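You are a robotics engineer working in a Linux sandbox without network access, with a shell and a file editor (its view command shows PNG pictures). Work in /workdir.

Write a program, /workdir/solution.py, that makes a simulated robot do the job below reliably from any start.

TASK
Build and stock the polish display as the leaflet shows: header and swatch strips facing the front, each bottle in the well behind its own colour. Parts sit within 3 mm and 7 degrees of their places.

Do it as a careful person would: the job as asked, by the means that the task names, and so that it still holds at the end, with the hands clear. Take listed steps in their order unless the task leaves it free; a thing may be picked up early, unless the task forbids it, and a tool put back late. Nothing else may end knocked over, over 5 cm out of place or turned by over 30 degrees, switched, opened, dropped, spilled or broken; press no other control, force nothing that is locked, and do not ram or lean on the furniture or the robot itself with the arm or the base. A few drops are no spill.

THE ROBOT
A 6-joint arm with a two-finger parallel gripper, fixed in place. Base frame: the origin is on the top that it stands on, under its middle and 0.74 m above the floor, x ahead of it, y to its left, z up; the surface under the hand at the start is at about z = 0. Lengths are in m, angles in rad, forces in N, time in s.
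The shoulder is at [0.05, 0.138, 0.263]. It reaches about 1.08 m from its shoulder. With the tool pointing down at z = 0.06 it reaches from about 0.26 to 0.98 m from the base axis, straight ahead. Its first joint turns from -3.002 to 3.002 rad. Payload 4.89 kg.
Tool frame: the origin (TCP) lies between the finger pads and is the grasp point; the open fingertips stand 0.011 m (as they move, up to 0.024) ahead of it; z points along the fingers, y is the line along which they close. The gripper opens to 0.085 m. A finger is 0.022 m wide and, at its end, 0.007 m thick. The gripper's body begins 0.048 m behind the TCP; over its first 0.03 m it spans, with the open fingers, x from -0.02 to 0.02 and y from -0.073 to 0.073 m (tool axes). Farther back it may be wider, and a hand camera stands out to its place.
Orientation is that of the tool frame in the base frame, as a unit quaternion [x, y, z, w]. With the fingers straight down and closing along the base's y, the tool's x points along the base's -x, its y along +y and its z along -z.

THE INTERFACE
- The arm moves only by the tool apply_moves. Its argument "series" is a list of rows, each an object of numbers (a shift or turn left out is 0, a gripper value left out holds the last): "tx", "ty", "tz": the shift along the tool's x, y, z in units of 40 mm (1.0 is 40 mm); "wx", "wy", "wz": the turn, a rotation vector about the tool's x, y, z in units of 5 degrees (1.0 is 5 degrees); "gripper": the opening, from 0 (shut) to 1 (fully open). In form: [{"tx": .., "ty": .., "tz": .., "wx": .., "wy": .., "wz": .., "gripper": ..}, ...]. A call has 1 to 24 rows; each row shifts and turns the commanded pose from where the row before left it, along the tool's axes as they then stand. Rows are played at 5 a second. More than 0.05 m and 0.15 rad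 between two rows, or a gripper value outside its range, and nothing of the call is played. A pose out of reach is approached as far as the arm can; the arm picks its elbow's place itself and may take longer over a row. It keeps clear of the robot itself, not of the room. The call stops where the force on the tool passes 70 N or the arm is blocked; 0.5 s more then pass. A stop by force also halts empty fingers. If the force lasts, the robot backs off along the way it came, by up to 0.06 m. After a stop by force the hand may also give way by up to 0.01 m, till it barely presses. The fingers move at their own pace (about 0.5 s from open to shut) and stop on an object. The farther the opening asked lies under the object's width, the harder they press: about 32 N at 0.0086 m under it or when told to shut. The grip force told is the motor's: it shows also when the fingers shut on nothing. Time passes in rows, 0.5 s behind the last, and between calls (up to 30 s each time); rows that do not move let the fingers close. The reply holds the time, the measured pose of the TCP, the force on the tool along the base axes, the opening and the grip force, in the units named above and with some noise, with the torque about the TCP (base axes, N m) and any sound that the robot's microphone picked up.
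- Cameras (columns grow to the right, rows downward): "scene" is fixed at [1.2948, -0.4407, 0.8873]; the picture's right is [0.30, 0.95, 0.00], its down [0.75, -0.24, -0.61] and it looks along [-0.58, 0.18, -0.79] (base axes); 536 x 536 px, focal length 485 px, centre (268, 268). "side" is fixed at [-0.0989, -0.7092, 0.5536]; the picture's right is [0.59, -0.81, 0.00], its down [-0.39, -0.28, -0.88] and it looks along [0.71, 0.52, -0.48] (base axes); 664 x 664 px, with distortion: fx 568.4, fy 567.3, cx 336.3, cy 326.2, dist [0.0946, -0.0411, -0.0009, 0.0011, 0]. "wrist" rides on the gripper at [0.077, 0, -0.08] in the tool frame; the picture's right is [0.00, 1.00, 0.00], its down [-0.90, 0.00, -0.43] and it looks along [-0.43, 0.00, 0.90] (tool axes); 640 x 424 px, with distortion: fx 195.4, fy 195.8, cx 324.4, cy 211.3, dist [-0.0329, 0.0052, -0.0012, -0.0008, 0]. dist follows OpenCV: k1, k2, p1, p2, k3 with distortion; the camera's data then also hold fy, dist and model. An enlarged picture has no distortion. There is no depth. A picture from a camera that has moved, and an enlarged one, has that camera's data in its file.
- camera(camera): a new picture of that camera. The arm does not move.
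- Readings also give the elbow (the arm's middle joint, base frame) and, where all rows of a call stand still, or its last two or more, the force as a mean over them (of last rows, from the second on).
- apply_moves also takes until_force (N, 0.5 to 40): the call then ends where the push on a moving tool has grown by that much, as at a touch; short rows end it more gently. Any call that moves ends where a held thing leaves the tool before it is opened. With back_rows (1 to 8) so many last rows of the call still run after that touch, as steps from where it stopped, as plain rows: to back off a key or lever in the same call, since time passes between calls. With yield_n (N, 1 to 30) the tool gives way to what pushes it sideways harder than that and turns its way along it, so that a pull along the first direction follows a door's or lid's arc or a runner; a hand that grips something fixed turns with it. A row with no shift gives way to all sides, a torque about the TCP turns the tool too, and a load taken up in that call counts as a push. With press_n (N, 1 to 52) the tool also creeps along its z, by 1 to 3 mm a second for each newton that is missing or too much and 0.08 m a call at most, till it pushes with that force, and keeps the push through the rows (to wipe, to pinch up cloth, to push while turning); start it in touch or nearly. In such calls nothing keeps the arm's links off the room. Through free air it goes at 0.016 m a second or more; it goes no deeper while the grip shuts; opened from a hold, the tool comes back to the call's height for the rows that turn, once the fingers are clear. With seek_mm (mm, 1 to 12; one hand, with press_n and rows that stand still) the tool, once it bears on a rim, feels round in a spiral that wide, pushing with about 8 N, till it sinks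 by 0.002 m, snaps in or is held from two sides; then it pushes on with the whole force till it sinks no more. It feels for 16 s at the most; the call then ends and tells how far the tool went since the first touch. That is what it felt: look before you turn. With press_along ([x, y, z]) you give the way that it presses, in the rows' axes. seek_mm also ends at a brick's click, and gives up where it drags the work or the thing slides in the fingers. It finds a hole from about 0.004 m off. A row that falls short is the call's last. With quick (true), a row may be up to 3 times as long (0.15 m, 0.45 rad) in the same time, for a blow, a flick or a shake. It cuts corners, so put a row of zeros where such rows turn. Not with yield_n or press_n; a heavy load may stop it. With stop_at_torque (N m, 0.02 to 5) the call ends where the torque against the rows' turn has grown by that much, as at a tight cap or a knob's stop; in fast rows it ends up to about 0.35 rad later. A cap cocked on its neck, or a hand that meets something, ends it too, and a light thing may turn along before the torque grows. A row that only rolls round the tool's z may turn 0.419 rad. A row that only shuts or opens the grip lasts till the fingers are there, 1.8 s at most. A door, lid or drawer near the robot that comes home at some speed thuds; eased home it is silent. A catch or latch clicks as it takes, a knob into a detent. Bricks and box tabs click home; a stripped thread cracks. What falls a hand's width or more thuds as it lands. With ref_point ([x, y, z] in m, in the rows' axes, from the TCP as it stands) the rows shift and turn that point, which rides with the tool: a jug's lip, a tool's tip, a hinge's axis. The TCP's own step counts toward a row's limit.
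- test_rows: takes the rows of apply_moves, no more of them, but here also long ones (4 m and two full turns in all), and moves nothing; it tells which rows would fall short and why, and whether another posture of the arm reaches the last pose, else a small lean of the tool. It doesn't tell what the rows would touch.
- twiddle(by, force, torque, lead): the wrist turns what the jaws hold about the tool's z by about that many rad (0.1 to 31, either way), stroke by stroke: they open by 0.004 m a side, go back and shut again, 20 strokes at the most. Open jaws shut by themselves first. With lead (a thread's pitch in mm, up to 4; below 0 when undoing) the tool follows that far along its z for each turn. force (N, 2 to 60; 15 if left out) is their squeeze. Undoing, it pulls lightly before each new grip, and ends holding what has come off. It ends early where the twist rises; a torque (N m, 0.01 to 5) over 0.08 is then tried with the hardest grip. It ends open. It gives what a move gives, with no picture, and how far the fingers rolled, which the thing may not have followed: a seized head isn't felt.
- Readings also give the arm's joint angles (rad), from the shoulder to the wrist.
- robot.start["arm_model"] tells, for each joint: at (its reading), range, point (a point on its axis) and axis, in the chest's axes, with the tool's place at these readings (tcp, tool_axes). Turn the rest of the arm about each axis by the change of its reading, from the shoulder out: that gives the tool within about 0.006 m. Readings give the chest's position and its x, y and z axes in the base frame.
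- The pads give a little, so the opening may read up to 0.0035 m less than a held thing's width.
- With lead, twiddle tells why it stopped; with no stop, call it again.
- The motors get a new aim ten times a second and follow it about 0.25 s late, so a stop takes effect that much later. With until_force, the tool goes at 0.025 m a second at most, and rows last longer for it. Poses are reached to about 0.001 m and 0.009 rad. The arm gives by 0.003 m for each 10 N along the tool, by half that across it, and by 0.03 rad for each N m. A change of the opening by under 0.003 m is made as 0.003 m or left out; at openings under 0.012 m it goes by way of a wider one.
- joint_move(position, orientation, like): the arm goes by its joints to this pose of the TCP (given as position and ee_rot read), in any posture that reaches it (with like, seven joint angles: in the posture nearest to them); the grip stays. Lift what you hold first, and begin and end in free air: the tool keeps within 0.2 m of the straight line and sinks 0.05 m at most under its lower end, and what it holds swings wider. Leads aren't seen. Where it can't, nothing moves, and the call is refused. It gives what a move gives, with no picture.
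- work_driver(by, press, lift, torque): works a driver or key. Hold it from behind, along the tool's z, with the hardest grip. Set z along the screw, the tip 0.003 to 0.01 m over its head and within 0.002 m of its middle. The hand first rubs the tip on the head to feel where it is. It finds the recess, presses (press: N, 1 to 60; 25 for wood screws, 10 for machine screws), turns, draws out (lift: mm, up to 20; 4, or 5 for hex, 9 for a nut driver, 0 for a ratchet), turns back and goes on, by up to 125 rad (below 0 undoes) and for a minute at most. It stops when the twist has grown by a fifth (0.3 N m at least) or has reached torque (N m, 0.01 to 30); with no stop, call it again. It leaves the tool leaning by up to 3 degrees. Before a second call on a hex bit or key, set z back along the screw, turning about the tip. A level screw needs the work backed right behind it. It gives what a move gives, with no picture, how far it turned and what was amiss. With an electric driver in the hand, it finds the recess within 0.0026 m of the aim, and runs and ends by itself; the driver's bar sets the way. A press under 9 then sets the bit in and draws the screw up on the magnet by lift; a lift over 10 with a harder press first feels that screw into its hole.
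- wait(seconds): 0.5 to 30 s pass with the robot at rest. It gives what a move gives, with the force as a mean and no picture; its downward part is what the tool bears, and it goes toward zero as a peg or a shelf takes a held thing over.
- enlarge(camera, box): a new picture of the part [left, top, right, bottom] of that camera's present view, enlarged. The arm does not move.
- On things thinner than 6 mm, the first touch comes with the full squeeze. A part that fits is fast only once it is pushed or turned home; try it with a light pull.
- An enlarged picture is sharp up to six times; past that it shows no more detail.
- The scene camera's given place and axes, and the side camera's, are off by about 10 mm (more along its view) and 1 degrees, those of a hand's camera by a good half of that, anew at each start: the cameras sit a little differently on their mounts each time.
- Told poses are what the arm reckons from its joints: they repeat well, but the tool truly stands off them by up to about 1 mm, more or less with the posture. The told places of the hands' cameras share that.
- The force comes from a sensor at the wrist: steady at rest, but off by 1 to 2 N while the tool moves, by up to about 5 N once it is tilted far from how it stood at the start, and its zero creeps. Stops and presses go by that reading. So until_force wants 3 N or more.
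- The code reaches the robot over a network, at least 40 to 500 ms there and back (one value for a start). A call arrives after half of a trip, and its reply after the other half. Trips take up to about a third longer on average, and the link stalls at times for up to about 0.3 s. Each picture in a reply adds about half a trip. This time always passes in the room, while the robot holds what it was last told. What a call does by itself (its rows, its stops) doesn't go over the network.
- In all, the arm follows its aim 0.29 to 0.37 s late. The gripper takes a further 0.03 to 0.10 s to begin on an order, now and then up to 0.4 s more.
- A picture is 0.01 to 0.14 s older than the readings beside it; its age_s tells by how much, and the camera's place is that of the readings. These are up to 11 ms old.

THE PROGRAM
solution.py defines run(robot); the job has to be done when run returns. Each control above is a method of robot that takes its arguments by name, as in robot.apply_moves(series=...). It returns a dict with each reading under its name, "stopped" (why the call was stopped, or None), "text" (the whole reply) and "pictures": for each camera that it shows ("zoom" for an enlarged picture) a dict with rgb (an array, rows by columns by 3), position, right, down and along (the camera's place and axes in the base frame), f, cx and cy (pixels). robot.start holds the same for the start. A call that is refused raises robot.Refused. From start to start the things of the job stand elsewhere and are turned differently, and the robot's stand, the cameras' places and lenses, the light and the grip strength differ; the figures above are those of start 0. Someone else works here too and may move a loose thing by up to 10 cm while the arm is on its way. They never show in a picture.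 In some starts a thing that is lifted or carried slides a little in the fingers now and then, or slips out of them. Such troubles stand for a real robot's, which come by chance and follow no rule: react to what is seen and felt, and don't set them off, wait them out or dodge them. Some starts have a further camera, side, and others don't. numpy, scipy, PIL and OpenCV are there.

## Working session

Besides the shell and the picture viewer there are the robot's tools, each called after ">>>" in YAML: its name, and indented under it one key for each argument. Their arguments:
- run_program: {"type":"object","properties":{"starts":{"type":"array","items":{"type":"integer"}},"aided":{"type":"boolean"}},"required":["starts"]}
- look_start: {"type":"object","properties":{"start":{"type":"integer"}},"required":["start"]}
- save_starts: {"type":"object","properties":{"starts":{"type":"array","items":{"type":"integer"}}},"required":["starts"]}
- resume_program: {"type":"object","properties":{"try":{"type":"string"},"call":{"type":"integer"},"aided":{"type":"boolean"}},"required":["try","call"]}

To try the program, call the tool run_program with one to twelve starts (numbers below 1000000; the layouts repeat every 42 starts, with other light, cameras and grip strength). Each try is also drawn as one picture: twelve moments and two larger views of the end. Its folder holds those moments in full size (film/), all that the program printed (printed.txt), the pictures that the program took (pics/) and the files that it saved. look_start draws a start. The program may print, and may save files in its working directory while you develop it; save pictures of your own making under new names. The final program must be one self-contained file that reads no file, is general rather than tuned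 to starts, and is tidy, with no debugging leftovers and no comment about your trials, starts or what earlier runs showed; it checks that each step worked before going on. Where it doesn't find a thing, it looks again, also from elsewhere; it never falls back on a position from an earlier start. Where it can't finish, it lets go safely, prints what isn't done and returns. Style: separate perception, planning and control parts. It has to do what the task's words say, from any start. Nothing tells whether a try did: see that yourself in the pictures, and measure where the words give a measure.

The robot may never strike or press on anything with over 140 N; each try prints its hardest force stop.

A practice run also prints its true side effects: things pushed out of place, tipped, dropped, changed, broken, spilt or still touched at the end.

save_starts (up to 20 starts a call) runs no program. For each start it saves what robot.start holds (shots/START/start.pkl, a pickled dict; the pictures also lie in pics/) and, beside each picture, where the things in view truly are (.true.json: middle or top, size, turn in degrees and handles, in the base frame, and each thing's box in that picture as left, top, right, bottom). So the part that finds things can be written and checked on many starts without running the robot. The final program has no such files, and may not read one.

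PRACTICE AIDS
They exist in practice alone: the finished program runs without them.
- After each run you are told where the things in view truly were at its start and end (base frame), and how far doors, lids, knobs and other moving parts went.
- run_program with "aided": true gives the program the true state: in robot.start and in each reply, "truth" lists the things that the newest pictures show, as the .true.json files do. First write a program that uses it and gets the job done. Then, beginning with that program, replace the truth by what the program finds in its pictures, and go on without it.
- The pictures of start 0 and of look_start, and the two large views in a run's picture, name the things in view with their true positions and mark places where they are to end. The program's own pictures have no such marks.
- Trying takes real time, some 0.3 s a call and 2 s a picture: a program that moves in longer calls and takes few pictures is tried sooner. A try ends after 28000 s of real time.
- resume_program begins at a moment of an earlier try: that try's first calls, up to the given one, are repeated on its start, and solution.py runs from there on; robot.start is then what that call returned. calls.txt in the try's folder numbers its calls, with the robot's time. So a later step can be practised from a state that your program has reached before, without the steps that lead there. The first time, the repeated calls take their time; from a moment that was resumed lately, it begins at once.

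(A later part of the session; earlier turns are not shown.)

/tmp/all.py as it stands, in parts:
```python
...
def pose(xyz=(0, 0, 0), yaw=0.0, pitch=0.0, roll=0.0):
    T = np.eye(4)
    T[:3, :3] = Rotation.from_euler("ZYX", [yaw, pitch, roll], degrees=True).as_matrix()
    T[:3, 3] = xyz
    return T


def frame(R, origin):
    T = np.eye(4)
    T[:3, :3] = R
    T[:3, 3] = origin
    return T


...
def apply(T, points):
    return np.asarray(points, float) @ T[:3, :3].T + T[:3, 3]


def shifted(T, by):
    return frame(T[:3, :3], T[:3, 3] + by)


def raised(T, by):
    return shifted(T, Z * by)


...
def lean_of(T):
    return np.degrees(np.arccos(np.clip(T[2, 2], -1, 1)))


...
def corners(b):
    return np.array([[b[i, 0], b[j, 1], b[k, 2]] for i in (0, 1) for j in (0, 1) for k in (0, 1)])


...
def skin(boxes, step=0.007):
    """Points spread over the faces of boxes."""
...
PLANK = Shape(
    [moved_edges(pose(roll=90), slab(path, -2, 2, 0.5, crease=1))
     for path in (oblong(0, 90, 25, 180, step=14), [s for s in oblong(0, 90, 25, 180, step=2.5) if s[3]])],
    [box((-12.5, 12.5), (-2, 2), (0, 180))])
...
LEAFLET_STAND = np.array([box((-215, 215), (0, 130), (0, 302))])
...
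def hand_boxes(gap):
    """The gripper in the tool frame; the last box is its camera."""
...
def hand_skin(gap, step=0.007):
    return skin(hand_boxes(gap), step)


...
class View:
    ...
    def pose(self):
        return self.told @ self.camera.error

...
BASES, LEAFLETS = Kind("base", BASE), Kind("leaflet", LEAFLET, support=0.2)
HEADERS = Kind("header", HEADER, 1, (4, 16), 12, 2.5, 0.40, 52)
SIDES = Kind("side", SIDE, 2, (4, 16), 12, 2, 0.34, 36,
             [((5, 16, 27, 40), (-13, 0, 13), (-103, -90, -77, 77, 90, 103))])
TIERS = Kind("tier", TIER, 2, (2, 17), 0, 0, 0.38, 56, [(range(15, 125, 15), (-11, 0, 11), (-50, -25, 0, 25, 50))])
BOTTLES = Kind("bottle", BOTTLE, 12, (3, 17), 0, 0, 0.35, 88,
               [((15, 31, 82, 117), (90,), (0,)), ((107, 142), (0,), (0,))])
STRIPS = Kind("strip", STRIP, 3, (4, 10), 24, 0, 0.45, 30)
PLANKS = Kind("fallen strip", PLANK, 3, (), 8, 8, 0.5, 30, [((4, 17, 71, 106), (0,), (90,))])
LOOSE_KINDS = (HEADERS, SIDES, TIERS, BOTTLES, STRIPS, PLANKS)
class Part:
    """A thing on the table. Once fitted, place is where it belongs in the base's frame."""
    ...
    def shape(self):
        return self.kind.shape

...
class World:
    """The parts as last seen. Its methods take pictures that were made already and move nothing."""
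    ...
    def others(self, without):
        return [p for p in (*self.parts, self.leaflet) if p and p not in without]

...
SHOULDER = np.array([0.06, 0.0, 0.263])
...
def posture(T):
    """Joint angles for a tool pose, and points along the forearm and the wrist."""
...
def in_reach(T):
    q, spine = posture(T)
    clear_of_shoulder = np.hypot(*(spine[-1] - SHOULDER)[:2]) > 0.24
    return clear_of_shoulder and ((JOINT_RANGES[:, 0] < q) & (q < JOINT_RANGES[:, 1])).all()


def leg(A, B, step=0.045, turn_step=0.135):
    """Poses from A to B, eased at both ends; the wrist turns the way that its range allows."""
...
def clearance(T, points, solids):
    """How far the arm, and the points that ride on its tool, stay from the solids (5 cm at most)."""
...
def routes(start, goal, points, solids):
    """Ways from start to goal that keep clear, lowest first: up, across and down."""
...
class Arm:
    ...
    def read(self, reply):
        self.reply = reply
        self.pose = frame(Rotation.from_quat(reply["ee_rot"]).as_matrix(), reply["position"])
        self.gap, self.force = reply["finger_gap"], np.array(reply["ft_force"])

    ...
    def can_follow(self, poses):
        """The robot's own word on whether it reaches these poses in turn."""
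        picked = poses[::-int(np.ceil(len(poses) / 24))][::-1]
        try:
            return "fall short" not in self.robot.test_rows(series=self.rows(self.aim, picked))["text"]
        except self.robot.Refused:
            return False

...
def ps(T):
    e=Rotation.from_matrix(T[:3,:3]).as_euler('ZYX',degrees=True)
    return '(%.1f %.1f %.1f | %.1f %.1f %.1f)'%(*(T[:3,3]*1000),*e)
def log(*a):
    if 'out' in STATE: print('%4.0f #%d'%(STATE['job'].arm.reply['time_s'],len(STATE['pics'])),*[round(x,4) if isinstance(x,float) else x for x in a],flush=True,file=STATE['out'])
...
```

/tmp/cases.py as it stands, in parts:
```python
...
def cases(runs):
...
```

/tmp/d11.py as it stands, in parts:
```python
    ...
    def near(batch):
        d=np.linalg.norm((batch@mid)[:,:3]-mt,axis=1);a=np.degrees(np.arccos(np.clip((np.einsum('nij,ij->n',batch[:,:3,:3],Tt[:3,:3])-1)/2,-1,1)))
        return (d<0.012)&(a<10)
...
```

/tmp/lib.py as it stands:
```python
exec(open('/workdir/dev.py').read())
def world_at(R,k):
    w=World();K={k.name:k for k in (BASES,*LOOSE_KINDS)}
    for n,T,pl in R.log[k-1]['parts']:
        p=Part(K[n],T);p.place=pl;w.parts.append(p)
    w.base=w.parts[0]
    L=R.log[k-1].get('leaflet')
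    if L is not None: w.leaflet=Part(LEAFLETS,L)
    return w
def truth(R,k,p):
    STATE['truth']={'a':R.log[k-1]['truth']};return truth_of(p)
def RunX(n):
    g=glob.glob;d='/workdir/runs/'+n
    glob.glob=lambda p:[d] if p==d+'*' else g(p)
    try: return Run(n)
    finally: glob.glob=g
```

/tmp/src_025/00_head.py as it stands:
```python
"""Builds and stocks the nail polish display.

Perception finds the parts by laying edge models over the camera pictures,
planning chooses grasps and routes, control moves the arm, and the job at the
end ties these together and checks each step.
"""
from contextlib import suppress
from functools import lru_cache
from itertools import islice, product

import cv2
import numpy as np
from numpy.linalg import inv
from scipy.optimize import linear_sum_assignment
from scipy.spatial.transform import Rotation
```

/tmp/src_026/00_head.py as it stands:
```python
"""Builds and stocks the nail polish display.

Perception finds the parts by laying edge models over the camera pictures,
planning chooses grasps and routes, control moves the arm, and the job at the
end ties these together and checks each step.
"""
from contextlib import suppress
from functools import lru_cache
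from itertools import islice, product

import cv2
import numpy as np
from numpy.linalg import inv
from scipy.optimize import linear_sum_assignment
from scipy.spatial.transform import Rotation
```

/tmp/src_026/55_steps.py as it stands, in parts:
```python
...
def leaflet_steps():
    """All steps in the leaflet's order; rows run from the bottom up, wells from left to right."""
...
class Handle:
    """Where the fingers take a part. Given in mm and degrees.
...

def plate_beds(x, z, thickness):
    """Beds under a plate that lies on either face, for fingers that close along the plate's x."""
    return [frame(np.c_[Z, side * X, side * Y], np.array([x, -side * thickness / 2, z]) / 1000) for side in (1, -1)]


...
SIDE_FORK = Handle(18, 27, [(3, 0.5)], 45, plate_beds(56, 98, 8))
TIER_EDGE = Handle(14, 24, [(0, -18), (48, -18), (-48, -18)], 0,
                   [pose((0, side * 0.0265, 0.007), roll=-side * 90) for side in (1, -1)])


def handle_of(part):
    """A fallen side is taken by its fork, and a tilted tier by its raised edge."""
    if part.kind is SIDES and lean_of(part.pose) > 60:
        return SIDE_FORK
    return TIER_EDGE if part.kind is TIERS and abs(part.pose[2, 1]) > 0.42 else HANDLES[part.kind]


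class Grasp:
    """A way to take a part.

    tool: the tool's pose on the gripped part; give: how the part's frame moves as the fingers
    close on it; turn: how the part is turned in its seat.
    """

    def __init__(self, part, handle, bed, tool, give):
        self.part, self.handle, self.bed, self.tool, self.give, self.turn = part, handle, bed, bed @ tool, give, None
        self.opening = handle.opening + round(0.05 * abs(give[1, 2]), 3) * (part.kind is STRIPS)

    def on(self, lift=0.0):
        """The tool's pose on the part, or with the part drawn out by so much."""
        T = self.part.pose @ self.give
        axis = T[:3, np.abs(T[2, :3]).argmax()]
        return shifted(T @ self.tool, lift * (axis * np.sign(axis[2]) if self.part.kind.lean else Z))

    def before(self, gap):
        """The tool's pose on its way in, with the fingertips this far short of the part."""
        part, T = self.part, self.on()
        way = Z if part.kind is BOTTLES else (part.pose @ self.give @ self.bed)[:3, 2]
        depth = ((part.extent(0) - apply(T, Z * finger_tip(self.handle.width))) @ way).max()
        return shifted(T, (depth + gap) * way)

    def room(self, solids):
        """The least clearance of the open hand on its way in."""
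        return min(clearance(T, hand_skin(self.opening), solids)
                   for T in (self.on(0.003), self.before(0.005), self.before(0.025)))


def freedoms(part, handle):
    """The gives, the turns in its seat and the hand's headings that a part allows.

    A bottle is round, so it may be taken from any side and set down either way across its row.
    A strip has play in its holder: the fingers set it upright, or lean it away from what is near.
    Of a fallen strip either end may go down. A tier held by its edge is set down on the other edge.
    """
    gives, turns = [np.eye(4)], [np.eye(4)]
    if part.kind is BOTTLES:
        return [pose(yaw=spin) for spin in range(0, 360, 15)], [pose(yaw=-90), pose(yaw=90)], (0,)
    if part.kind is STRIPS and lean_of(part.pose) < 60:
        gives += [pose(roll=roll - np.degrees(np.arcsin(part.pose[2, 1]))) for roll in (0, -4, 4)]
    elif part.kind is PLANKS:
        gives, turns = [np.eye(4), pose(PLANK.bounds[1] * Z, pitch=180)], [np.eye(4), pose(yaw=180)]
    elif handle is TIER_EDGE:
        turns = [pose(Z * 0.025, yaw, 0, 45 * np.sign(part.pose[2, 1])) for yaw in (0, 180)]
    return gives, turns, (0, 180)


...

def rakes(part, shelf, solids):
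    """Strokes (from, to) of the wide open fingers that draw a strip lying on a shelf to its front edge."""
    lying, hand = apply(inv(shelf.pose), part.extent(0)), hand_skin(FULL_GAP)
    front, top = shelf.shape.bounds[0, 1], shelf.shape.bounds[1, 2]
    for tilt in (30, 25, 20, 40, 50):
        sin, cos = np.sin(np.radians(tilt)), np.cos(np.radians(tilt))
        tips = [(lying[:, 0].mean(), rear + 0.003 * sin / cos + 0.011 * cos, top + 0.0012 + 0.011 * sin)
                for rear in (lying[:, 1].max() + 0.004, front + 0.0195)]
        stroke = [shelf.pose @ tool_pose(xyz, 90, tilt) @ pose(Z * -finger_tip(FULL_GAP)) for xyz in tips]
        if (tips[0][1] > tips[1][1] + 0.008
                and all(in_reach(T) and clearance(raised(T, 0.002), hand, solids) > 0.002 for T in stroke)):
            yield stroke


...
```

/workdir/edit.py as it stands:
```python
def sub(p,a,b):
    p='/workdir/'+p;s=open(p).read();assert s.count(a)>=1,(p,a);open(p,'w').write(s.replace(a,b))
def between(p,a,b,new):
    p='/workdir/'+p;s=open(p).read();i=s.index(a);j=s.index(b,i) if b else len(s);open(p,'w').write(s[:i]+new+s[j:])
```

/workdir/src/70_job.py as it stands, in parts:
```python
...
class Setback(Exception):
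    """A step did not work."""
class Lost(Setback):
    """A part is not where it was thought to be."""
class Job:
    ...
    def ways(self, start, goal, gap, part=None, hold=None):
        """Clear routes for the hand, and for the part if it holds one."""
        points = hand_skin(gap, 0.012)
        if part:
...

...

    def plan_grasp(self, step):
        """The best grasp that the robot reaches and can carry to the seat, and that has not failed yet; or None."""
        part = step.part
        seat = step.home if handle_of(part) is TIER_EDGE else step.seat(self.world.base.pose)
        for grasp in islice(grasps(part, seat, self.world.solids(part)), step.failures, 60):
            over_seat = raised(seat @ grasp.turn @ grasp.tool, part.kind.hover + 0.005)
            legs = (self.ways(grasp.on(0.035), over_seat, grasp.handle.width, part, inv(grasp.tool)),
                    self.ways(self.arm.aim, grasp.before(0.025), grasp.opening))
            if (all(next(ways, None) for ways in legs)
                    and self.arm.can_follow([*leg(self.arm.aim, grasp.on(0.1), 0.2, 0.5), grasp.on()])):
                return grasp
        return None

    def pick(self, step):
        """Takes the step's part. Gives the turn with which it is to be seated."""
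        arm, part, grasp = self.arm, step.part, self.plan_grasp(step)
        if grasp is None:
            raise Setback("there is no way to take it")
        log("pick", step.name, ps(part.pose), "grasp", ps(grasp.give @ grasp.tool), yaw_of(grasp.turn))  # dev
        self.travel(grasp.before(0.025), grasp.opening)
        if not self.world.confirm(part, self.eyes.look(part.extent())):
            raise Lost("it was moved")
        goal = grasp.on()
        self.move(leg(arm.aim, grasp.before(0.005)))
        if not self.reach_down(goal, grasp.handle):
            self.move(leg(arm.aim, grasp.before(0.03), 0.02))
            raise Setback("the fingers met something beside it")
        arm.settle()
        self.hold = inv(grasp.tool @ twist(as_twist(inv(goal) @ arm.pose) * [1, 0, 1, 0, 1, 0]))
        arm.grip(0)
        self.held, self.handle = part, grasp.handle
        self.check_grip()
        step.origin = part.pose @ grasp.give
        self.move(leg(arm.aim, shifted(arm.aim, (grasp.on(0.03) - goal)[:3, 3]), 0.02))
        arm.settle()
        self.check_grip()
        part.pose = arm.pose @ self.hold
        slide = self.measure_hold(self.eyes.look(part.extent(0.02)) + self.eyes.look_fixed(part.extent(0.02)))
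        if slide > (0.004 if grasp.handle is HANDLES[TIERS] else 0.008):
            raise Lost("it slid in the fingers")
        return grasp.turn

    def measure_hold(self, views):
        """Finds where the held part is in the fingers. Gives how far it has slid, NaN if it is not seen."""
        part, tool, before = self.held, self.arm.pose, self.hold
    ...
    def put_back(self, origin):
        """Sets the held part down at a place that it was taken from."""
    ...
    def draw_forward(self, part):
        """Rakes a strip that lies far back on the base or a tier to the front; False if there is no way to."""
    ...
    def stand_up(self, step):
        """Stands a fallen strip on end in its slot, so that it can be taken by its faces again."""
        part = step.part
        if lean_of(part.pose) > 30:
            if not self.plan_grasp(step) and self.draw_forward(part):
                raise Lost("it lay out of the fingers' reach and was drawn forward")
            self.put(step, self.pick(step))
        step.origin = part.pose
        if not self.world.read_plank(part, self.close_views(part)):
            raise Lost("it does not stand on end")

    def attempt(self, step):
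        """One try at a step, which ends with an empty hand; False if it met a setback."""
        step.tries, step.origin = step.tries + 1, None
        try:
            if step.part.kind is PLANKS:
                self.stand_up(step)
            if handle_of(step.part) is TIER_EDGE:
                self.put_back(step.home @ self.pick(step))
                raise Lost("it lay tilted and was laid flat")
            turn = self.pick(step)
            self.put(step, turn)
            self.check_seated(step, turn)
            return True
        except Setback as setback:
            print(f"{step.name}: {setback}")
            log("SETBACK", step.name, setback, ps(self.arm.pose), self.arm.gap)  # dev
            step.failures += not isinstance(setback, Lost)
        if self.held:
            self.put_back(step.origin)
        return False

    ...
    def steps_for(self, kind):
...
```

```bash
cd /workdir; cp -r src /tmp/src_027; cat > /tmp/e1.py <<'E'
from edit import *
between('src/55_steps.py','def plate_beds(','class Grasp:','''def plate_beds(x, z, thickness, yaw=0):
    """Beds under a part that lies on its front or its back, for fingers that close along its x, turned by yaw."""
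    return [frame(np.c_[Z, side * X, side * Y], np.array([x, -side * thickness / 2, z]) / 1000) @ pose(yaw=yaw)
            for side in (1, -1)]


HANDLES = {
    HEADERS: Handle(4, 20, [(0, 98)], 25),
    SIDES: Handle(8, 22, [(4, 70), (16, 72)], 5),
    TIERS: Handle(53, 61, [(0, 1.5), (-20, 1.5), (20, 1.5)], 0),
    BOTTLES: Handle(16.8, 32, [(0, 48)], 10),
    STRIPS: Handle(4, 16, [(0, 13)], 10),
    PLANKS: Handle(25, 34, [(-5, 0.3), (35, 0.3)], 45, plate_beds(0, 90, 4)),
}
SIDE_FORK = Handle(18, 27, [(3, 0.5)], 45, plate_beds(56, 98, 8))

# Handles that serve only to get a fallen part out of where it lies.
RESCUE_HANDLES = {
    SIDES: [Handle(18, 27, [(3, 0.5)], 0, plate_beds(56, 98, 8)),
            Handle(61.2, 70, [(0, 0.5)], 0, plate_beds(-38, 30.6, 8, 90))],
    TIERS: [Handle(14, 24, [(0, -18), (48, -18), (-48, -18)], 0,
                   [pose((0, side * 0.0265, 0.007), roll=-side * 90) for side in (1, -1)])],
    BOTTLES: [Handle(27, 36, [(-20, 6)], 0, plate_beds(0, 38, 27)),
              Handle(16.8, 26, [(17, 7), (27, 7)], 0, plate_beds(0, 38, 27))],
    PLANKS: [Handle(25, 34, [(0, 0.3), (45, 0.3), (-45, 0.3)], 0, plate_beds(0, 90, 4))],
}


''')
between('src/55_steps.py','class Grasp:','    def on(self','''class Grasp:
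    """A way to take a part.

    tool: the tool's pose on the gripped part; give: how the part's frame moves as the fingers
    close on it; goal and turn: the frame to which the part is carried, and its pose in that.
    """

    def __init__(self, part, handle, bed, tool, give, goal):
        self.part, self.handle, self.bed, self.tool, self.give = part, handle, bed, bed @ tool, give
        self.goal, self.turn = goal, None
        self.opening = handle.opening + round(0.05 * abs(give[1, 2]), 3) * (part.kind is STRIPS)
        self.is_rescue = handle in RESCUE_HANDLES.get(part.kind, ())

''')
between('src/55_steps.py','def freedoms(','def rakes(','''def gives_of(part):
    """A bottle is round, so it may be taken from any side. Of a fallen strip either end may go down.

    A strip has play in its holder: the fingers set it upright, or lean it away from what is near.
    """
    if part.kind is BOTTLES:
        return [pose(yaw=spin) for spin in range(0, 180, 15)]
    if part.kind is STRIPS and lean_of(part.pose) < 60:
        return [pose(), *(pose(roll=roll - np.degrees(np.arcsin(part.pose[2, 1]))) for roll in (0, -4, 4))]
    return [pose(), pose(PLANK.bounds[1] * Z, pitch=180)] if part.kind is PLANKS else [pose()]


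def grasps(part, handle, goal, turns, solids):
    """Ways to take a part by a handle that also suit the goal with one of the turns, best first."""
    kind, options = part.kind, []
    outline = np.vstack([corners(b) for b in hand_boxes(handle.opening)])

    def workable(T, body, lift):
        foot = apply(body, corners(part.shape.bounds))[:, 2].min()
        return in_reach(T) and in_reach(raised(T, lift)) and apply(T, outline)[:, 2].min() > foot - 0.0005

    for give, bed in product(gives_of(part), handle.beds):
        if (part.pose @ give @ bed)[2, 2] > -0.3:
            for (k, spot), heading, tilt in product(enumerate(handle.spots), (0, 180), range(-45, 46, 5)):
                grasp = Grasp(part, handle, bed, handle.tool(spot, heading, tilt), give, goal)
                T = grasp.on()
                if workable(T, part.pose, 0.08):
                    q = posture(T)[0]
                    strain = 40 * max(0, q[2] - 2.35) + 100 * max(0, 0.5 - q[2]) + 2 * abs(q[5]) * (kind is BOTTLES)
                    strain += abs(T[2, 1]) * (290 if kind is STRIPS else 40)
                    options.append((abs(tilt - handle.tilt) + max(0, -tilt) + 12 * k + strain, grasp))
    options.sort(key=lambda option: option[0])
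    for margin, (_, grasp) in product((0.006, 0.002, -0.003 * (kind is TIERS)), options):
        if grasp.turn is None and grasp.room(solids) > margin:
            rooms = [clearance(body @ grasp.tool, hand_skin(handle.opening), solids)
                     if workable(body @ grasp.tool, body, kind.hover) else -1 for body in goal @ np.array(turns)]
            if max(rooms) > margin:
                grasp.turn = turns[np.argmax(rooms)]
                yield grasp


def seat_grasps(part, seat, solids):
    """Grasps that bring a part straight into its seat. A fallen side is taken by its fork.

    A bottle may be set down either way across its row, and a strip on end may face either way.
    """
    handle = SIDE_FORK if part.kind is SIDES and lean_of(part.pose) > 60 else HANDLES[part.kind]
    yaws = {BOTTLES: (-90, 90), PLANKS: (0, 180)}.get(part.kind, (0,))
    if part.kind is not TIERS or lean_of(part.pose) < 25:
        yield from grasps(part, handle, seat, [pose(yaw=yaw) for yaw in yaws], solids)


def rescue_grasps(part, seat, bench, solids):
    """Grasps that bring a fallen part to a clear, flat bench, and leave it so that it can go into its seat from there.

    A tier, which is held by its raised edge, is set down on the other edge and drops flat.
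    """
    handles = RESCUE_HANDLES.get(part.kind, ())
    if not handles or lean_of(part.pose) < 20:
        return
    if part.kind is TIERS:
        turns = [pose(Z * 0.025, yaw, 0, 45 * np.sign(part.pose[2, 1])) for yaw in (0, 180)]
    else:
        flat = [inv(bed) for bed in handles[0].beds if part.kind is not SIDES or (part.pose @ bed)[2, 2] > 0]
        turns = [pose(yaw=yaw) @ shifted(T, apply(T, part.shape.bounds.mean(0)) * [-1, -1, 0])
                 for T in flat for yaw in range(0, 360, 45)]
        turns = [turn for turn in turns if any(seat_grasps(Part(part.kind, bench @ turn), seat, solids))]
    for handle in handles if turns else ():
        yield from islice(grasps(part, handle, bench, turns, solids), 20)


''')
between('src/70_job.py','    def plan_grasp(self','''        log("pick"''','''    def plan_grasp(self, step):
        """The best grasp that the robot reaches and can carry through, and that has not failed yet; or None.

        Fallen sides are laid out on the base, and what falls later where a tier lay.
        """
        part, base, solids = step.part, self.world.base.pose, self.world.solids(step.part)
        seat = step.seat(base)
        bench = raised(base, 0.02) if step.kind is SIDES else self.steps_for(TIERS)[0].home
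        options = chain(islice(seat_grasps(part, seat, solids), 60), rescue_grasps(part, seat, bench, solids))
        for grasp in islice(options, step.failures, None):
            over_goal = raised(grasp.goal @ grasp.turn @ grasp.tool, part.kind.hover + 0.005)
            legs = (self.ways(grasp.on(0.035), over_goal, grasp.handle.width, part, inv(grasp.tool)),
                    self.ways(self.arm.aim, grasp.before(0.025), grasp.opening))
            if (all(next(ways, None) for ways in legs)
                    and self.arm.can_follow([*leg(self.arm.aim, grasp.on(0.1), 0.2, 0.5), grasp.on()])):
                return grasp
        return None

    def pick(self, step):
        """Takes the step's part. Gives the turn with which it is to be seated."""
        arm, part, grasp = self.arm, step.part, self.plan_grasp(step)
        if grasp is None and part.kind is PLANKS and self.draw_forward(part):
            raise Lost("it lay out of the fingers' reach and was drawn forward")
        if grasp is None:
            raise Setback("there is no way to take it")
''')
sub('src/70_job.py','''            raise Lost("it slid in the fingers")
''','''            raise Lost("it slid in the fingers")
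        if grasp.is_rescue:
            self.put_back(grasp.goal @ grasp.turn)
            raise Lost("it lay awkwardly and was laid out anew")
''')
sub('src/70_job.py','''            if not self.plan_grasp(step) and self.draw_forward(part):
                raise Lost("it lay out of the fingers' reach and was drawn forward")
''','')
sub('src/70_job.py','''            if handle_of(step.part) is TIER_EDGE:
                self.put_back(step.home @ self.pick(step))
                raise Lost("it lay tilted and was laid flat")
''','')
sub('src/00_head.py','import islice, product','import chain, islice, product')
E
PYTHONPATH=/workdir python /tmp/e1.py; cat /tmp/d8.py; cat > /tmp/d15.py <<'E'
exec(open('/tmp/lib.py').read())
K={k.name:k for k in (BASES,*LOOSE_KINDS)}
for d,k,name,parts,L,i,homes,tool in pickle.load(open('/tmp/cases.pkl','rb')):
    w=World()
    for n,T,pl in parts:
        p=Part(K[n],T);p.place=pl;w.parts.append(p)
    w.base=w.parts[0];w.leaflet=L is not None and Part(LEAFLETS,L) or None;p=w.parts[i];S=w.solids(p)
    st=[s for s in leaflet_steps() if s.name==name][0];seat=w.base.pose@st.place
    bench=raised(w.base.pose,.02) if st.kind is SIDES else min(homes,key=lambda T:np.hypot(*T[:2,3]))
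    t=time.time();D=list(islice(seat_grasps(p,seat,S),5));t1=time.time();G=list(rescue_grasps(p,seat,bench,S));ok=None
    for g in G:
        pts=np.vstack([hand_skin(g.handle.width,.012),apply(inv(g.tool),skin(p.shape.boxes,.012))])
        if next(routes(g.on(.035),raised(g.goal@g.turn@g.tool,p.kind.hover+.005),pts,S),None) and next(routes(tool,g.before(.025),hand_skin(g.opening,.012),S),None): ok=g;break
    print(d,name,'direct',len(D),'rescue',len(G),ok and (ok.handle.width,ps(ok.on()),round(ok.room(S)*1000,1),ps(ok.goal@ok.turn)),'%.1f %.1f'%(t1-t,time.time()-t1))
E
python /tmp/d15.py
```

```text
exec(open('/tmp/lib.py').read())
R=RunX('024_start29');w=world_at(R,111);p=w.loose(STRIPS)[0];print(ps(p.pose));seat=w.base.pose@leaflet_steps()[6].place
t=time.time()
for g in islice(grasps(p,seat,w.solids(p)),3): print(ps(g.on()),ps(g.before(0.005)),g.opening,g.room(w.solids(p)),'%.1fs'%(time.time()-t))
for name in ('020_start29','024_start1','024_start17'):
  R=RunX(name);out=[]
  for k,L in enumerate(R.log,1):
    if L['tag']=='pick' and not L['held']:
        w=world_at(R,k);p=min(w.loose(*LOOSE_KINDS),key=lambda p:np.linalg.norm(apply(p.pose,p.shape.bounds.mean(0))[:2]-L['tool'][:2,3]))
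        st=leaflet_steps()[len(w.fitted())-1];t=time.time()
        g=next(grasps(p,w.base.pose@st.place,w.solids(p)),None)
        out.append('%s:%s/%.1f'%(p.kind.name[:2],g and '%.0f'%apart(g.before(0.025),L['tool'])[1],time.time()-t))
  print(*out)
027_start1 bottle 1 of the bottom row direct 0 rescue 1 (0.016800000000000002, '(320.5 -337.6 36.3 | 120.13 -5.03 -166.34)', 1.6, '(962.0 -384.1 29.8 | -93.52 0.02 90.03)') 0.7 12.7
027_start4 bottle 3 of the bottom row direct 0 rescue 40 (0.027, '(436.8 -304.1 34.8 | -3.96 -1.00 173.24)', 36.8, '(963.6 -334.7 29.4 | -97.33 0.07 90.07)') 1.5 5.1
027_start4 bottle 4 of the top row direct 0 rescue 20 (0.027, '(369.3 -272.1 35.8 | 91.83 -9.79 -176.30)', 16.5, '(963.6 -334.7 29.4 | -97.33 0.07 90.07)') 0.5 9.8
027_start13 bottle 2 of the middle row direct 0 rescue 0 None 0.8 16.7
027_start13 bottle 3 of the top row direct 0 rescue 0 None 1.2 21.9
027_start14 bottle 3 of the bottom row direct 0 rescue 0 None 0.6 16.6
027_start14 bottle 2 of the middle row direct 0 rescue 0 None 0.6 20.6
027_start14 bottle 1 of the top row direct 0 rescue 0 None 0.6 23.9
027_start14 bottle 4 of the top row direct 5 rescue 40 (0.027, '(348.6 -245.5 36.6 | -146.79 -24.54 179.32)', 50.0, '(1032.3 -330.2 30.9 | -84.08 -0.22 90.14)') 0.3 4.4
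027_start20 bottle 4 of the bottom row direct 0 rescue 4 (0.016800000000000002, '(385.2 -283.1 36.3 | -150.55 -8.55 153.25)', 0.1, '(904.1 -323.6 30.1 | -93.04 0.08 90.02)') 1.0 23.4
027_start20 bottle 2 of the middle row direct 0 rescue 5 (0.016800000000000002, '(385.1 -284.8 36.1 | -149.37 -7.22 151.38)', 0.1, '(904.1 -323.6 30.1 | -93.04 0.08 90.02)') 1.6 24.7
027_start29 bottle 4 of the top row direct 0 rescue 0 None 0.1 13.7
027_start33 bottle 1 of the middle row direct 2 rescue 0 None 0.2 20.1
027_start33 bottle 2 of the top row direct 0 rescue 0 None 0.5 13.9
026_start4 right side direct 0 rescue 0 None 1.0 7.9
026_start17 right side direct 0 rescue 8 (0.061200000000000004, '(618.7 281.4 19.7 | 138.33 -0.25 -179.99)', 0.5, '(541.4 191.2 24.6 | -43.23 -0.05 89.98)') 1.0 7.6
026_start29 left side direct 0 rescue 40 (0.018, '(833.7 -348.5 62.4 | 133.53 10.72 -177.94)', 11.8, '(692.7 -192.3 22.8 | 95.15 0.08 -90.00)') 0.8 6.2
```

```bash
cd /workdir; cat > /tmp/d16.py <<'E'
exec(open('/tmp/lib.py').read())
K={k.name:k for k in (BASES,*LOOSE_KINDS)}
for d,k,name,parts,L,i,homes,tool in pickle.load(open('/tmp/cases.pkl','rb')):
    w=World()
    for n,T,pl in parts:
        p=Part(K[n],T);p.place=pl;w.parts.append(p)
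    w.base=w.parts[0];w.leaflet=L is not None and Part(LEAFLETS,L) or None;p=w.parts[i];S=w.solids(p)
    st=[s for s in leaflet_steps() if s.name==name][0];seat=w.base.pose@st.place
    bench=raised(w.base.pose,.02) if st.kind is SIDES else min(homes,key=lambda T:np.hypot(*T[:2,3]))
    hs=RESCUE_HANDLES[p.kind]
    flat = [inv(bed) for bed in hs[0].beds if p.kind is not SIDES or (p.pose @ bed)[2, 2] > 0][:1]
    turns = [pose(yaw=yaw) @ shifted(T, apply(T, p.shape.bounds.mean(0)) * [-1, -1, 0]) for T in flat for yaw in range(0, 360, 45)]
    ok=[any(seat_grasps(Part(p.kind, bench @ turn), seat, S)) for turn in turns]
    out=[]
    for h in hs:
        best=(-1,);outline = np.vstack([corners(b) for b in hand_boxes(h.opening)])
        for give,bed,spot,heading,tilt in product(gives_of(p),h.beds,h.spots,(0,180),range(-45,46,15)):
            if (p.pose@give@bed)[2,2]<0.3: continue
            g=Grasp(p,h,bed,h.tool(spot,heading,tilt),give,bench);T=g.on()
            if in_reach(T) and apply(T,outline)[:,2].min()>p.foot-.0005:
                r=g.room(S)
                if r>best[0]: best=(r,g,tilt)
        if len(best)>1:
            r,g,tilt=best;who=min(w.others([p]),key=lambda q:g.room([(q.pose,LEAFLET_STAND if q is w.leaflet else q.shape.boxes)]))
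            out.append('%.1f %s tilt %d roll %.0f'%(r*1000,who.kind.name,tilt,np.degrees(np.arcsin(g.on()[2,1]))))
    print(d,name,''.join('01'[o] for o in ok),out)
E
python /tmp/d16.py
```

```text
027_start1 bottle 1 of the bottom row 00101100 ['-3.8 bottle tilt 0 roll -16', '0.3 bottle tilt 0 roll -14']
027_start4 bottle 3 of the bottom row 00001100 ['38.4 base tilt 0 roll 8', '20.7 bottle tilt 45 roll 8']
027_start4 bottle 4 of the top row 00001100 ['35.3 bottle tilt 45 roll -11', '2.6 bottle tilt -45 roll 11']
027_start13 bottle 2 of the middle row 00101100 ['0.8 bottle tilt 45 roll 14', '-3.9 bottle tilt 30 roll 14']
027_start13 bottle 3 of the top row 00101100 ['0.8 bottle tilt 45 roll 17', '-3.1 bottle tilt 30 roll 17']
027_start14 bottle 3 of the bottom row 00001100 ['6.5 tier tilt 0 roll 2', '-6.2 tier tilt 0 roll 2']
027_start14 bottle 2 of the middle row 00001100 ['-5.0 base tilt 30 roll 15', '-2.0 base tilt 45 roll -0']
027_start14 bottle 1 of the top row 00001100 ['-6.3 base tilt 0 roll 10', '-0.4 base tilt 45 roll 10']
027_start14 bottle 4 of the top row 00001100 ['50.0 base tilt -15 roll 14', '50.0 base tilt 45 roll 14']
027_start20 bottle 4 of the bottom row 11000000 ['-3.8 bottle tilt 15 roll 4', '0.2 bottle tilt 15 roll 26']
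027_start20 bottle 2 of the middle row 11000000 ['-4.5 bottle tilt 30 roll -13', '0.3 bottle tilt 30 roll 28']
027_start29 bottle 4 of the top row 01000000 ['28.4 bottle tilt 15 roll -20', '27.7 bottle tilt 15 roll -20']
027_start33 bottle 1 of the middle row 00000100 ['-1.3 strip tilt -30 roll 19', '12.6 tier tilt -15 roll -11']
027_start33 bottle 2 of the top row 00000100 ['49.0 tier tilt 0 roll -3', '34.5 leaflet tilt 30 roll 3']
026_start4 right side 00000000 ['4.0 strip tilt 30 roll 0', '5.9 base tilt 0 roll 0']
026_start17 right side 11001111 ['-1.3 header tilt 0 roll 0', '0.5 base tilt 0 roll 0']
026_start29 left side 11111100 ['14.3 tier tilt 15 roll -2', '12.7 tier tilt 45 roll 11']
```

```bash
cd /workdir; cat > /tmp/e1.py <<'E'
from edit import *
between('src/55_steps.py','# Handles that serve only','class Grasp:','''TIER_EDGE = Handle(14, 24, [(0, -18), (48, -18), (-48, -18)], 0,
                   [pose((0, side * 0.0265, 0.007), roll=-side * 90) for side in (1, -1)])
PINCHES = {
    SIDES: [Handle(18, 24, [(3, 0.5)], 0, plate_beds(56, 98, 8)),
            Handle(61.2, 67, [(0, 0.5)], 0, plate_beds(-38, 30.6, 8, 90))],
    BOTTLES: [Handle(27, 32, [(-20, 6)], 0, plate_beds(0, 38, 27)),
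              Handle(16.8, 21.5, [(17, 7), (27, 7)], 0, plate_beds(0, 38, 27))],
    PLANKS: [Handle(25, 31, [(0, 0.3), (45, 0.3), (-45, 0.3)], 0, plate_beds(0, 90, 4))],
}


def handle_of(part):
    """The handle by which a part can be stood upright; a fallen side is taken by its fork."""
    return SIDE_FORK if part.kind is SIDES and lean_of(part.pose) > 60 else HANDLES[part.kind]


''')
sub('src/55_steps.py','plate_beds(56, 98, 8))\n\nTIER_EDGE','plate_beds(56, 98, 8))\nTIER_EDGE')
sub('src/55_steps.py','''        self.is_rescue = handle in RESCUE_HANDLES.get(part.kind, ())
''','')
sub('src/55_steps.py','def grasps(part, handle, goal, turns, solids):','def grasps(part, handle, goal, turns, solids, least=0.002):')
sub('src/55_steps.py','product((0.006, 0.002, -0.003 * (kind is TIERS)), options)','product((0.006, 0.002, least), options)')
between('src/55_steps.py','def seat_grasps(','def rakes(','''def seat_grasps(part, seat, solids):
    """Grasps that bring a part straight into its seat.

    A bottle may be set down either way across its row, and a strip on end may face either way.
    """
    turns = [pose(yaw=yaw) for yaw in {BOTTLES: (-90, 90), PLANKS: (0, 180)}.get(part.kind, (0,))]
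    if part.kind is not TIERS or lean_of(part.pose) < 25:
        yield from grasps(part, handle_of(part), seat, turns, solids, -0.003 * (part.kind is TIERS))


def bench_grasps(part, bench, solids):
    """Grasps that bring a fallen part to a clear, flat bench.

    It is stood upright there if that can be done, else laid with its top towards the robot.
    A tier is taken by its raised edge and set down on the other edge, from where it drops flat.
    """
    kind, plans = part.kind, []
    if kind is TIERS:
        plans.append((TIER_EDGE, [pose(Z * 0.025, yaw, 0, 45 * np.sign(part.pose[2, 1])) for yaw in (0, 180)]))
    if kind in (SIDES, BOTTLES):
        plans.append((handle_of(part), [pose(yaw=yaw) for yaw in range(0, 360, 30)]))
    x, y, _ = apply(inv(bench), SHOULDER)
    _, thickness, height = 1000 * np.ptp(part.shape.bounds, axis=0)
    lying = [pose(yaw=np.degrees(np.arctan2(y, x)) + swing) @ inv(bed)
             for swing in (0, -30, 30) for bed in plate_beds(0, height / 2, thickness)]
    for handle, turns in plans + [(pinch, lying) for pinch in PINCHES.get(kind, ())]:
        if lean_of(part.pose) > 20:
            yield from islice(grasps(part, handle, bench, turns, solids, -0.001), 10)


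''')
between('src/70_job.py','    def plan_grasp(self','''        for grasp in islice(options''','''    def bench(self, step):
        """A flat place that is clear at this step: the bare base, or where a tier or the strips were."""
        if step.kind is SIDES:
            return raised(self.world.base.pose, 0.02)
        if step.kind is BOTTLES:
            return pose((*np.mean([s.home[:2, 3] for s in self.steps_for(STRIPS)], 0), STRIPS.levels[1]))
        return (step if step.kind is TIERS else self.steps_for(TIERS)[0]).home

    def plan_grasp(self, step, seat):
        """The best grasp that the robot reaches and can carry through, and that has not failed yet; or None."""
        part, solids = step.part, self.world.solids(step.part)
        options = chain(islice(seat_grasps(part, seat, solids), 60), bench_grasps(part, self.bench(step), solids))
''')
sub('src/70_job.py','''        arm, part, grasp = self.arm, step.part, self.plan_grasp(step)
''','''        arm, part, seat = self.arm, step.part, step.seat(self.world.base.pose)
        grasp = self.plan_grasp(step, seat)
''')
sub('src/70_job.py','''        if grasp.is_rescue:
            self.put_back(grasp.goal @ grasp.turn)
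            raise Lost("it lay awkwardly and was laid out anew")
''','''        if grasp.goal is not seat:
            step.origin = grasp.goal @ grasp.turn
            raise Lost("it lay awkwardly and has to be taken anew")
''')
E
PYTHONPATH=/workdir python /tmp/e1.py; cat > /tmp/d15.py <<'E'
exec(open('/tmp/lib.py').read())
K={k.name:k for k in (BASES,*LOOSE_KINDS)}
for d,k,name,parts,L,i,homes,tool in pickle.load(open('/tmp/cases.pkl','rb')):
    w=World()
    for n,T,pl in parts:
        p=Part(K[n],T);p.place=pl;w.parts.append(p)
    w.base=w.parts[0];w.leaflet=L is not None and Part(LEAFLETS,L) or None;p=w.parts[i]
    w.parts=[q for q in w.parts if q is p or q.place is not None or q.foot<0.1];S=w.solids(p)
    st=[s for s in leaflet_steps() if s.name==name][0];seat=w.base.pose@st.place
    sv=RunX(d).all['surveyed']
    bench=raised(w.base.pose,.02) if st.kind is SIDES else pose((*np.mean([x[1][:2,3] for x in sv if x[0]=='strip'],0),.01))
    def first(G):
        for g in G:
            pts=np.vstack([hand_skin(g.handle.width,.012),apply(inv(g.tool),skin(p.shape.boxes,.012))])
            if next(routes(g.on(.035),raised(g.goal@g.turn@g.tool,p.kind.hover+.005),pts,S),None) and next(routes(tool,g.before(.025),hand_skin(g.opening,.012),S),None): return g
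    t=time.time();out=[]
    for _ in range(4):
        g=first(chain(islice(seat_grasps(p,seat,S),60),bench_grasps(p,bench,S)))
        if not g: out.append('NONE');break
        out.append('%s w%.0f lean%.0f room %.1f'%('seat' if g.goal is seat else 'stand' if lean_of(g.turn)<5 else 'lay',g.handle.width*1000,180-lean_of(g.on()),g.room(S)*1000))
        if g.goal is seat: break
        p.pose=g.goal@g.turn
    print(d,name,out,'%.1f'%(time.time()-t))
E
python /tmp/d15.py
```

```text
027_start1 bottle 1 of the bottom row ['lay w17 lean15 room 2.2', 'seat w17 lean45 room 6.7'] 9.9
027_start4 bottle 3 of the bottom row ['stand w17 lean37 room -0.3', 'seat w17 lean10 room 50.0'] 3.9
027_start4 bottle 4 of the top row ['lay w27 lean4 room 21.5', 'seat w17 lean45 room 9.3'] 2.4
027_start13 bottle 2 of the middle row ['lay w27 lean15 room -0.7', 'seat w17 lean45 room 0.3'] 6.2
027_start13 bottle 3 of the top row ['lay w27 lean16 room -1.0', 'seat w17 lean45 room 0.3'] 7.5
027_start14 bottle 3 of the bottom row ['lay w27 lean2 room 6.2', 'seat w17 lean45 room 1.4'] 2.6
027_start14 bottle 2 of the middle row ['NONE'] 18.8
027_start14 bottle 1 of the top row ['lay w17 lean46 room -0.6', 'seat w17 lean45 room 21.3'] 22.0
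027_start14 bottle 4 of the top row ['seat w17 lean45 room 13.5'] 1.5
027_start20 bottle 4 of the bottom row ['lay w17 lean27 room -0.4', 'seat w17 lean45 room 18.5'] 19.0
027_start20 bottle 2 of the middle row ['lay w17 lean39 room 2.1', 'seat w17 lean45 room 18.0'] 17.8
027_start29 bottle 4 of the top row ['lay w27 lean5 room 8.3', 'seat w17 lean45 room 13.9'] 1.5
027_start33 bottle 1 of the middle row ['seat w17 lean46 room 3.6'] 0.4
027_start33 bottle 2 of the top row ['lay w27 lean3 room 28.7', 'seat w17 lean47 room 19.1'] 2.0
026_start4 right side ['stand w18 lean45 room -0.8', 'seat w8 lean5 room 50.0'] 2.4
026_start17 right side ['lay w61 lean0 room -0.2', 'stand w18 lean10 room 4.0', 'seat w8 lean5 room 50.0'] 7.2
026_start29 left side ['stand w18 lean9 room 14.7', 'seat w8 lean5 room 50.0'] 1.4
```

```bash
cd /workdir && ls && wc -l src/* && cat build.py && cat hooks.py
```

```text
aided.py
build.py
cal0.py
cal1.py
cal2.py
crop.py
dev.py
edit.py
epi.py
fitdev.py
hooks.py
hooks2.py
hooks3.py
hooks4.py
hooks5.py
hooks6.py
meas.py
mont.py
o2.py
o3.py
pics
plancheck.py
probe_lib.py
runs
shots
solution.py
src
start0
tab.py
vv.py
x0.pkl
x1.pkl
   16 src/00_head.py
   93 src/10_geometry.py
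  172 src/20_shapes.py
  174 src/30_vision.py
  232 src/40_search.py
  315 src/45_world.py
   96 src/50_plan.py
  267 src/55_steps.py
   99 src/60_arm.py
  479 src/70_job.py
 1943 total
import glob,sys,re
def source(dev=(),upto='99'):
    fs=[f for f in sorted(glob.glob('/workdir/src/*.py')) if f.split('/')[-1][:2]<=upto]
    s='\n'.join(open(f).read() for f in fs)
    if not dev: return ''.join(l for l in s.splitlines(True) if not l.rstrip().endswith('# dev'))
    return s+'\n'+'\n'.join(open(f).read() for f in dev)
if __name__=='__main__':
    open('/workdir/solution.py','w').write(source(sys.argv[1:]))
import time,pickle,atexit
np.set_printoptions(precision=2,suppress=True,linewidth=170,legacy='1.25')
STATE={'pics':[]}
def ps(T):
    e=Rotation.from_matrix(T[:3,:3]).as_euler('ZYX',degrees=True)
    return '(%.1f %.1f %.1f | %.1f %.1f %.1f)'%(*(T[:3,3]*1000),*e)
def log(*a):
    if 'out' in STATE: print('%4.0f #%d'%(STATE['job'].arm.reply['time_s'],len(STATE['pics'])),*[round(x,4) if isinstance(x,float) else x for x in a],flush=True,file=STATE['out'])
def truth_of(part):
    tr=STATE.get('truth')
    if not tr: return
    T=part.pose;c=apply(T,part.shape.bounds.mean(0));size=sorted(part.shape.bounds[1]-part.shape.bounds[0])
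    same=[t for t in tr.values() for t in t if np.allclose(sorted(t['size']),size,atol=0.002)]
    if same:
        t=min(same,key=lambda t:np.linalg.norm(t['centre']-c))
        if np.linalg.norm(t['centre']-c)<0.025: return t['name'].split()[0],(t['centre']-c)@T[:3,:3]*1000,'yaw %.1f'%wrap(t['yaw']-yaw_of(T)),'tilt',t['tilt']
def truth_log(job,part):
    t=truth_of(part)
    if t: log('    truth',*t)
def DEV(job,robot):
    import sys
    STATE['out']=open('log.txt','w');STATE['job']=job
    enlarge=robot.enlarge
    def look(**kw):
        r=enlarge(**kw);j=job
        if 'truth' in r:
            tr=r['truth'] if isinstance(r['truth'],list) else r['truth']['things']
            STATE.setdefault('truth',{})[kw['camera']]=tr
            for t in tr:
                old=STATE.setdefault('where',{}).setdefault(t['name'],[]);c=np.array(t['centre'])
                if not any(np.linalg.norm(c-o)<0.008 for o in old):
                    old.append(c)
                    if 'surveyed' in STATE and not any(np.linalg.norm(apply(p.pose if p is not j.held else j.arm.pose@j.hold,p.shape.bounds.mean(0))-c)<0.012 for p in j.world.parts): log('    TRUTH elsewhere',t['name'],t['centre'],t['yaw'],t['tilt'])
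                if t['tilt']>3 and STATE.setdefault('tilted',{}).get(t['name'])!=t['tilt']:
                    STATE['tilted'][t['name']]=t['tilt'];log('    TRUTH tilt',t['name'],t['centre'],t['yaw'],t['tilt'])
        f=sys._getframe(1);names=[]
        while f: names.append(f.f_code.co_name);f=f.f_back
        tag=[n for n in names if n not in('look','look_fixed','<listcomp>','<genexpr>','<dictcomp>')][0]
        STATE['pics'].append(dict(tag=tag,camera=kw['camera'],tool=j.arm.pose,gap=j.arm.gap,held=j.held and j.world.parts.index(j.held),hold=j.hold,errors={n:c.error for n,c in j.eyes.cameras.items()},leaflet=j.world.leaflet and j.world.leaflet.pose,parts=[(p.kind.name,p.pose,p.place) for p in j.world.parts],truth=STATE.get('truth',{}).get(kw['camera']),pic={k:v for k,v in r['pictures']['zoom'].items() if k!='rgb'}))
        if kw['camera']=='wrist':STATE['pics'][-1]['pic']['position']=(j.arm.pose@j.eyes.mount)[:3,3]
        return r
    robot.enlarge=look
    survey,build=job.survey,job.build
    def surveyed():
        survey();w=job.world
        log('SURVEY base',ps(w.base.pose),round(w.base.support,2),'leaflet',w.leaflet and (ps(inv(w.base.pose)@w.leaflet.pose),round(w.leaflet.support,2)),job.eyes.fixed)
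        for n,c in job.eyes.cameras.items(): log('  cam',n,as_twist(c.error)*np.repeat([1e3,57.3],3))
        for p in w.parts[1:]: log('  part',p.kind.name,ps(p.pose),round(p.support,2),p.colour if p.colour is not None else '',*(truth_of(p) or ()))
        STATE['surveyed']=[(p.kind.name,p.pose,p.colour) for p in w.parts]
        if 'AFTER_SURVEY' in globals(): AFTER_SURVEY(job)
    def built():
        try: build()
        except Setback: raise
        except Exception: FINISH(job);raise
    job.survey,job.build=surveyed,built
    return job
def FINISH(job):
    log('END',[s.name for s in job.steps if not s.done])
    pickle.dump(dict(pics=STATE['pics'],colours=STATE.get('colours'),surveyed=STATE.get('surveyed'),errors={n:c.error for n,c in job.eyes.cameras.items()},leaflet=job.world.leaflet and job.world.leaflet.pose,final=[(s.name,s.part and s.part.pose,s.place) for s in job.steps],base=job.world.base and job.world.base.pose),open('log.pkl','wb'));STATE['out'].close()
```

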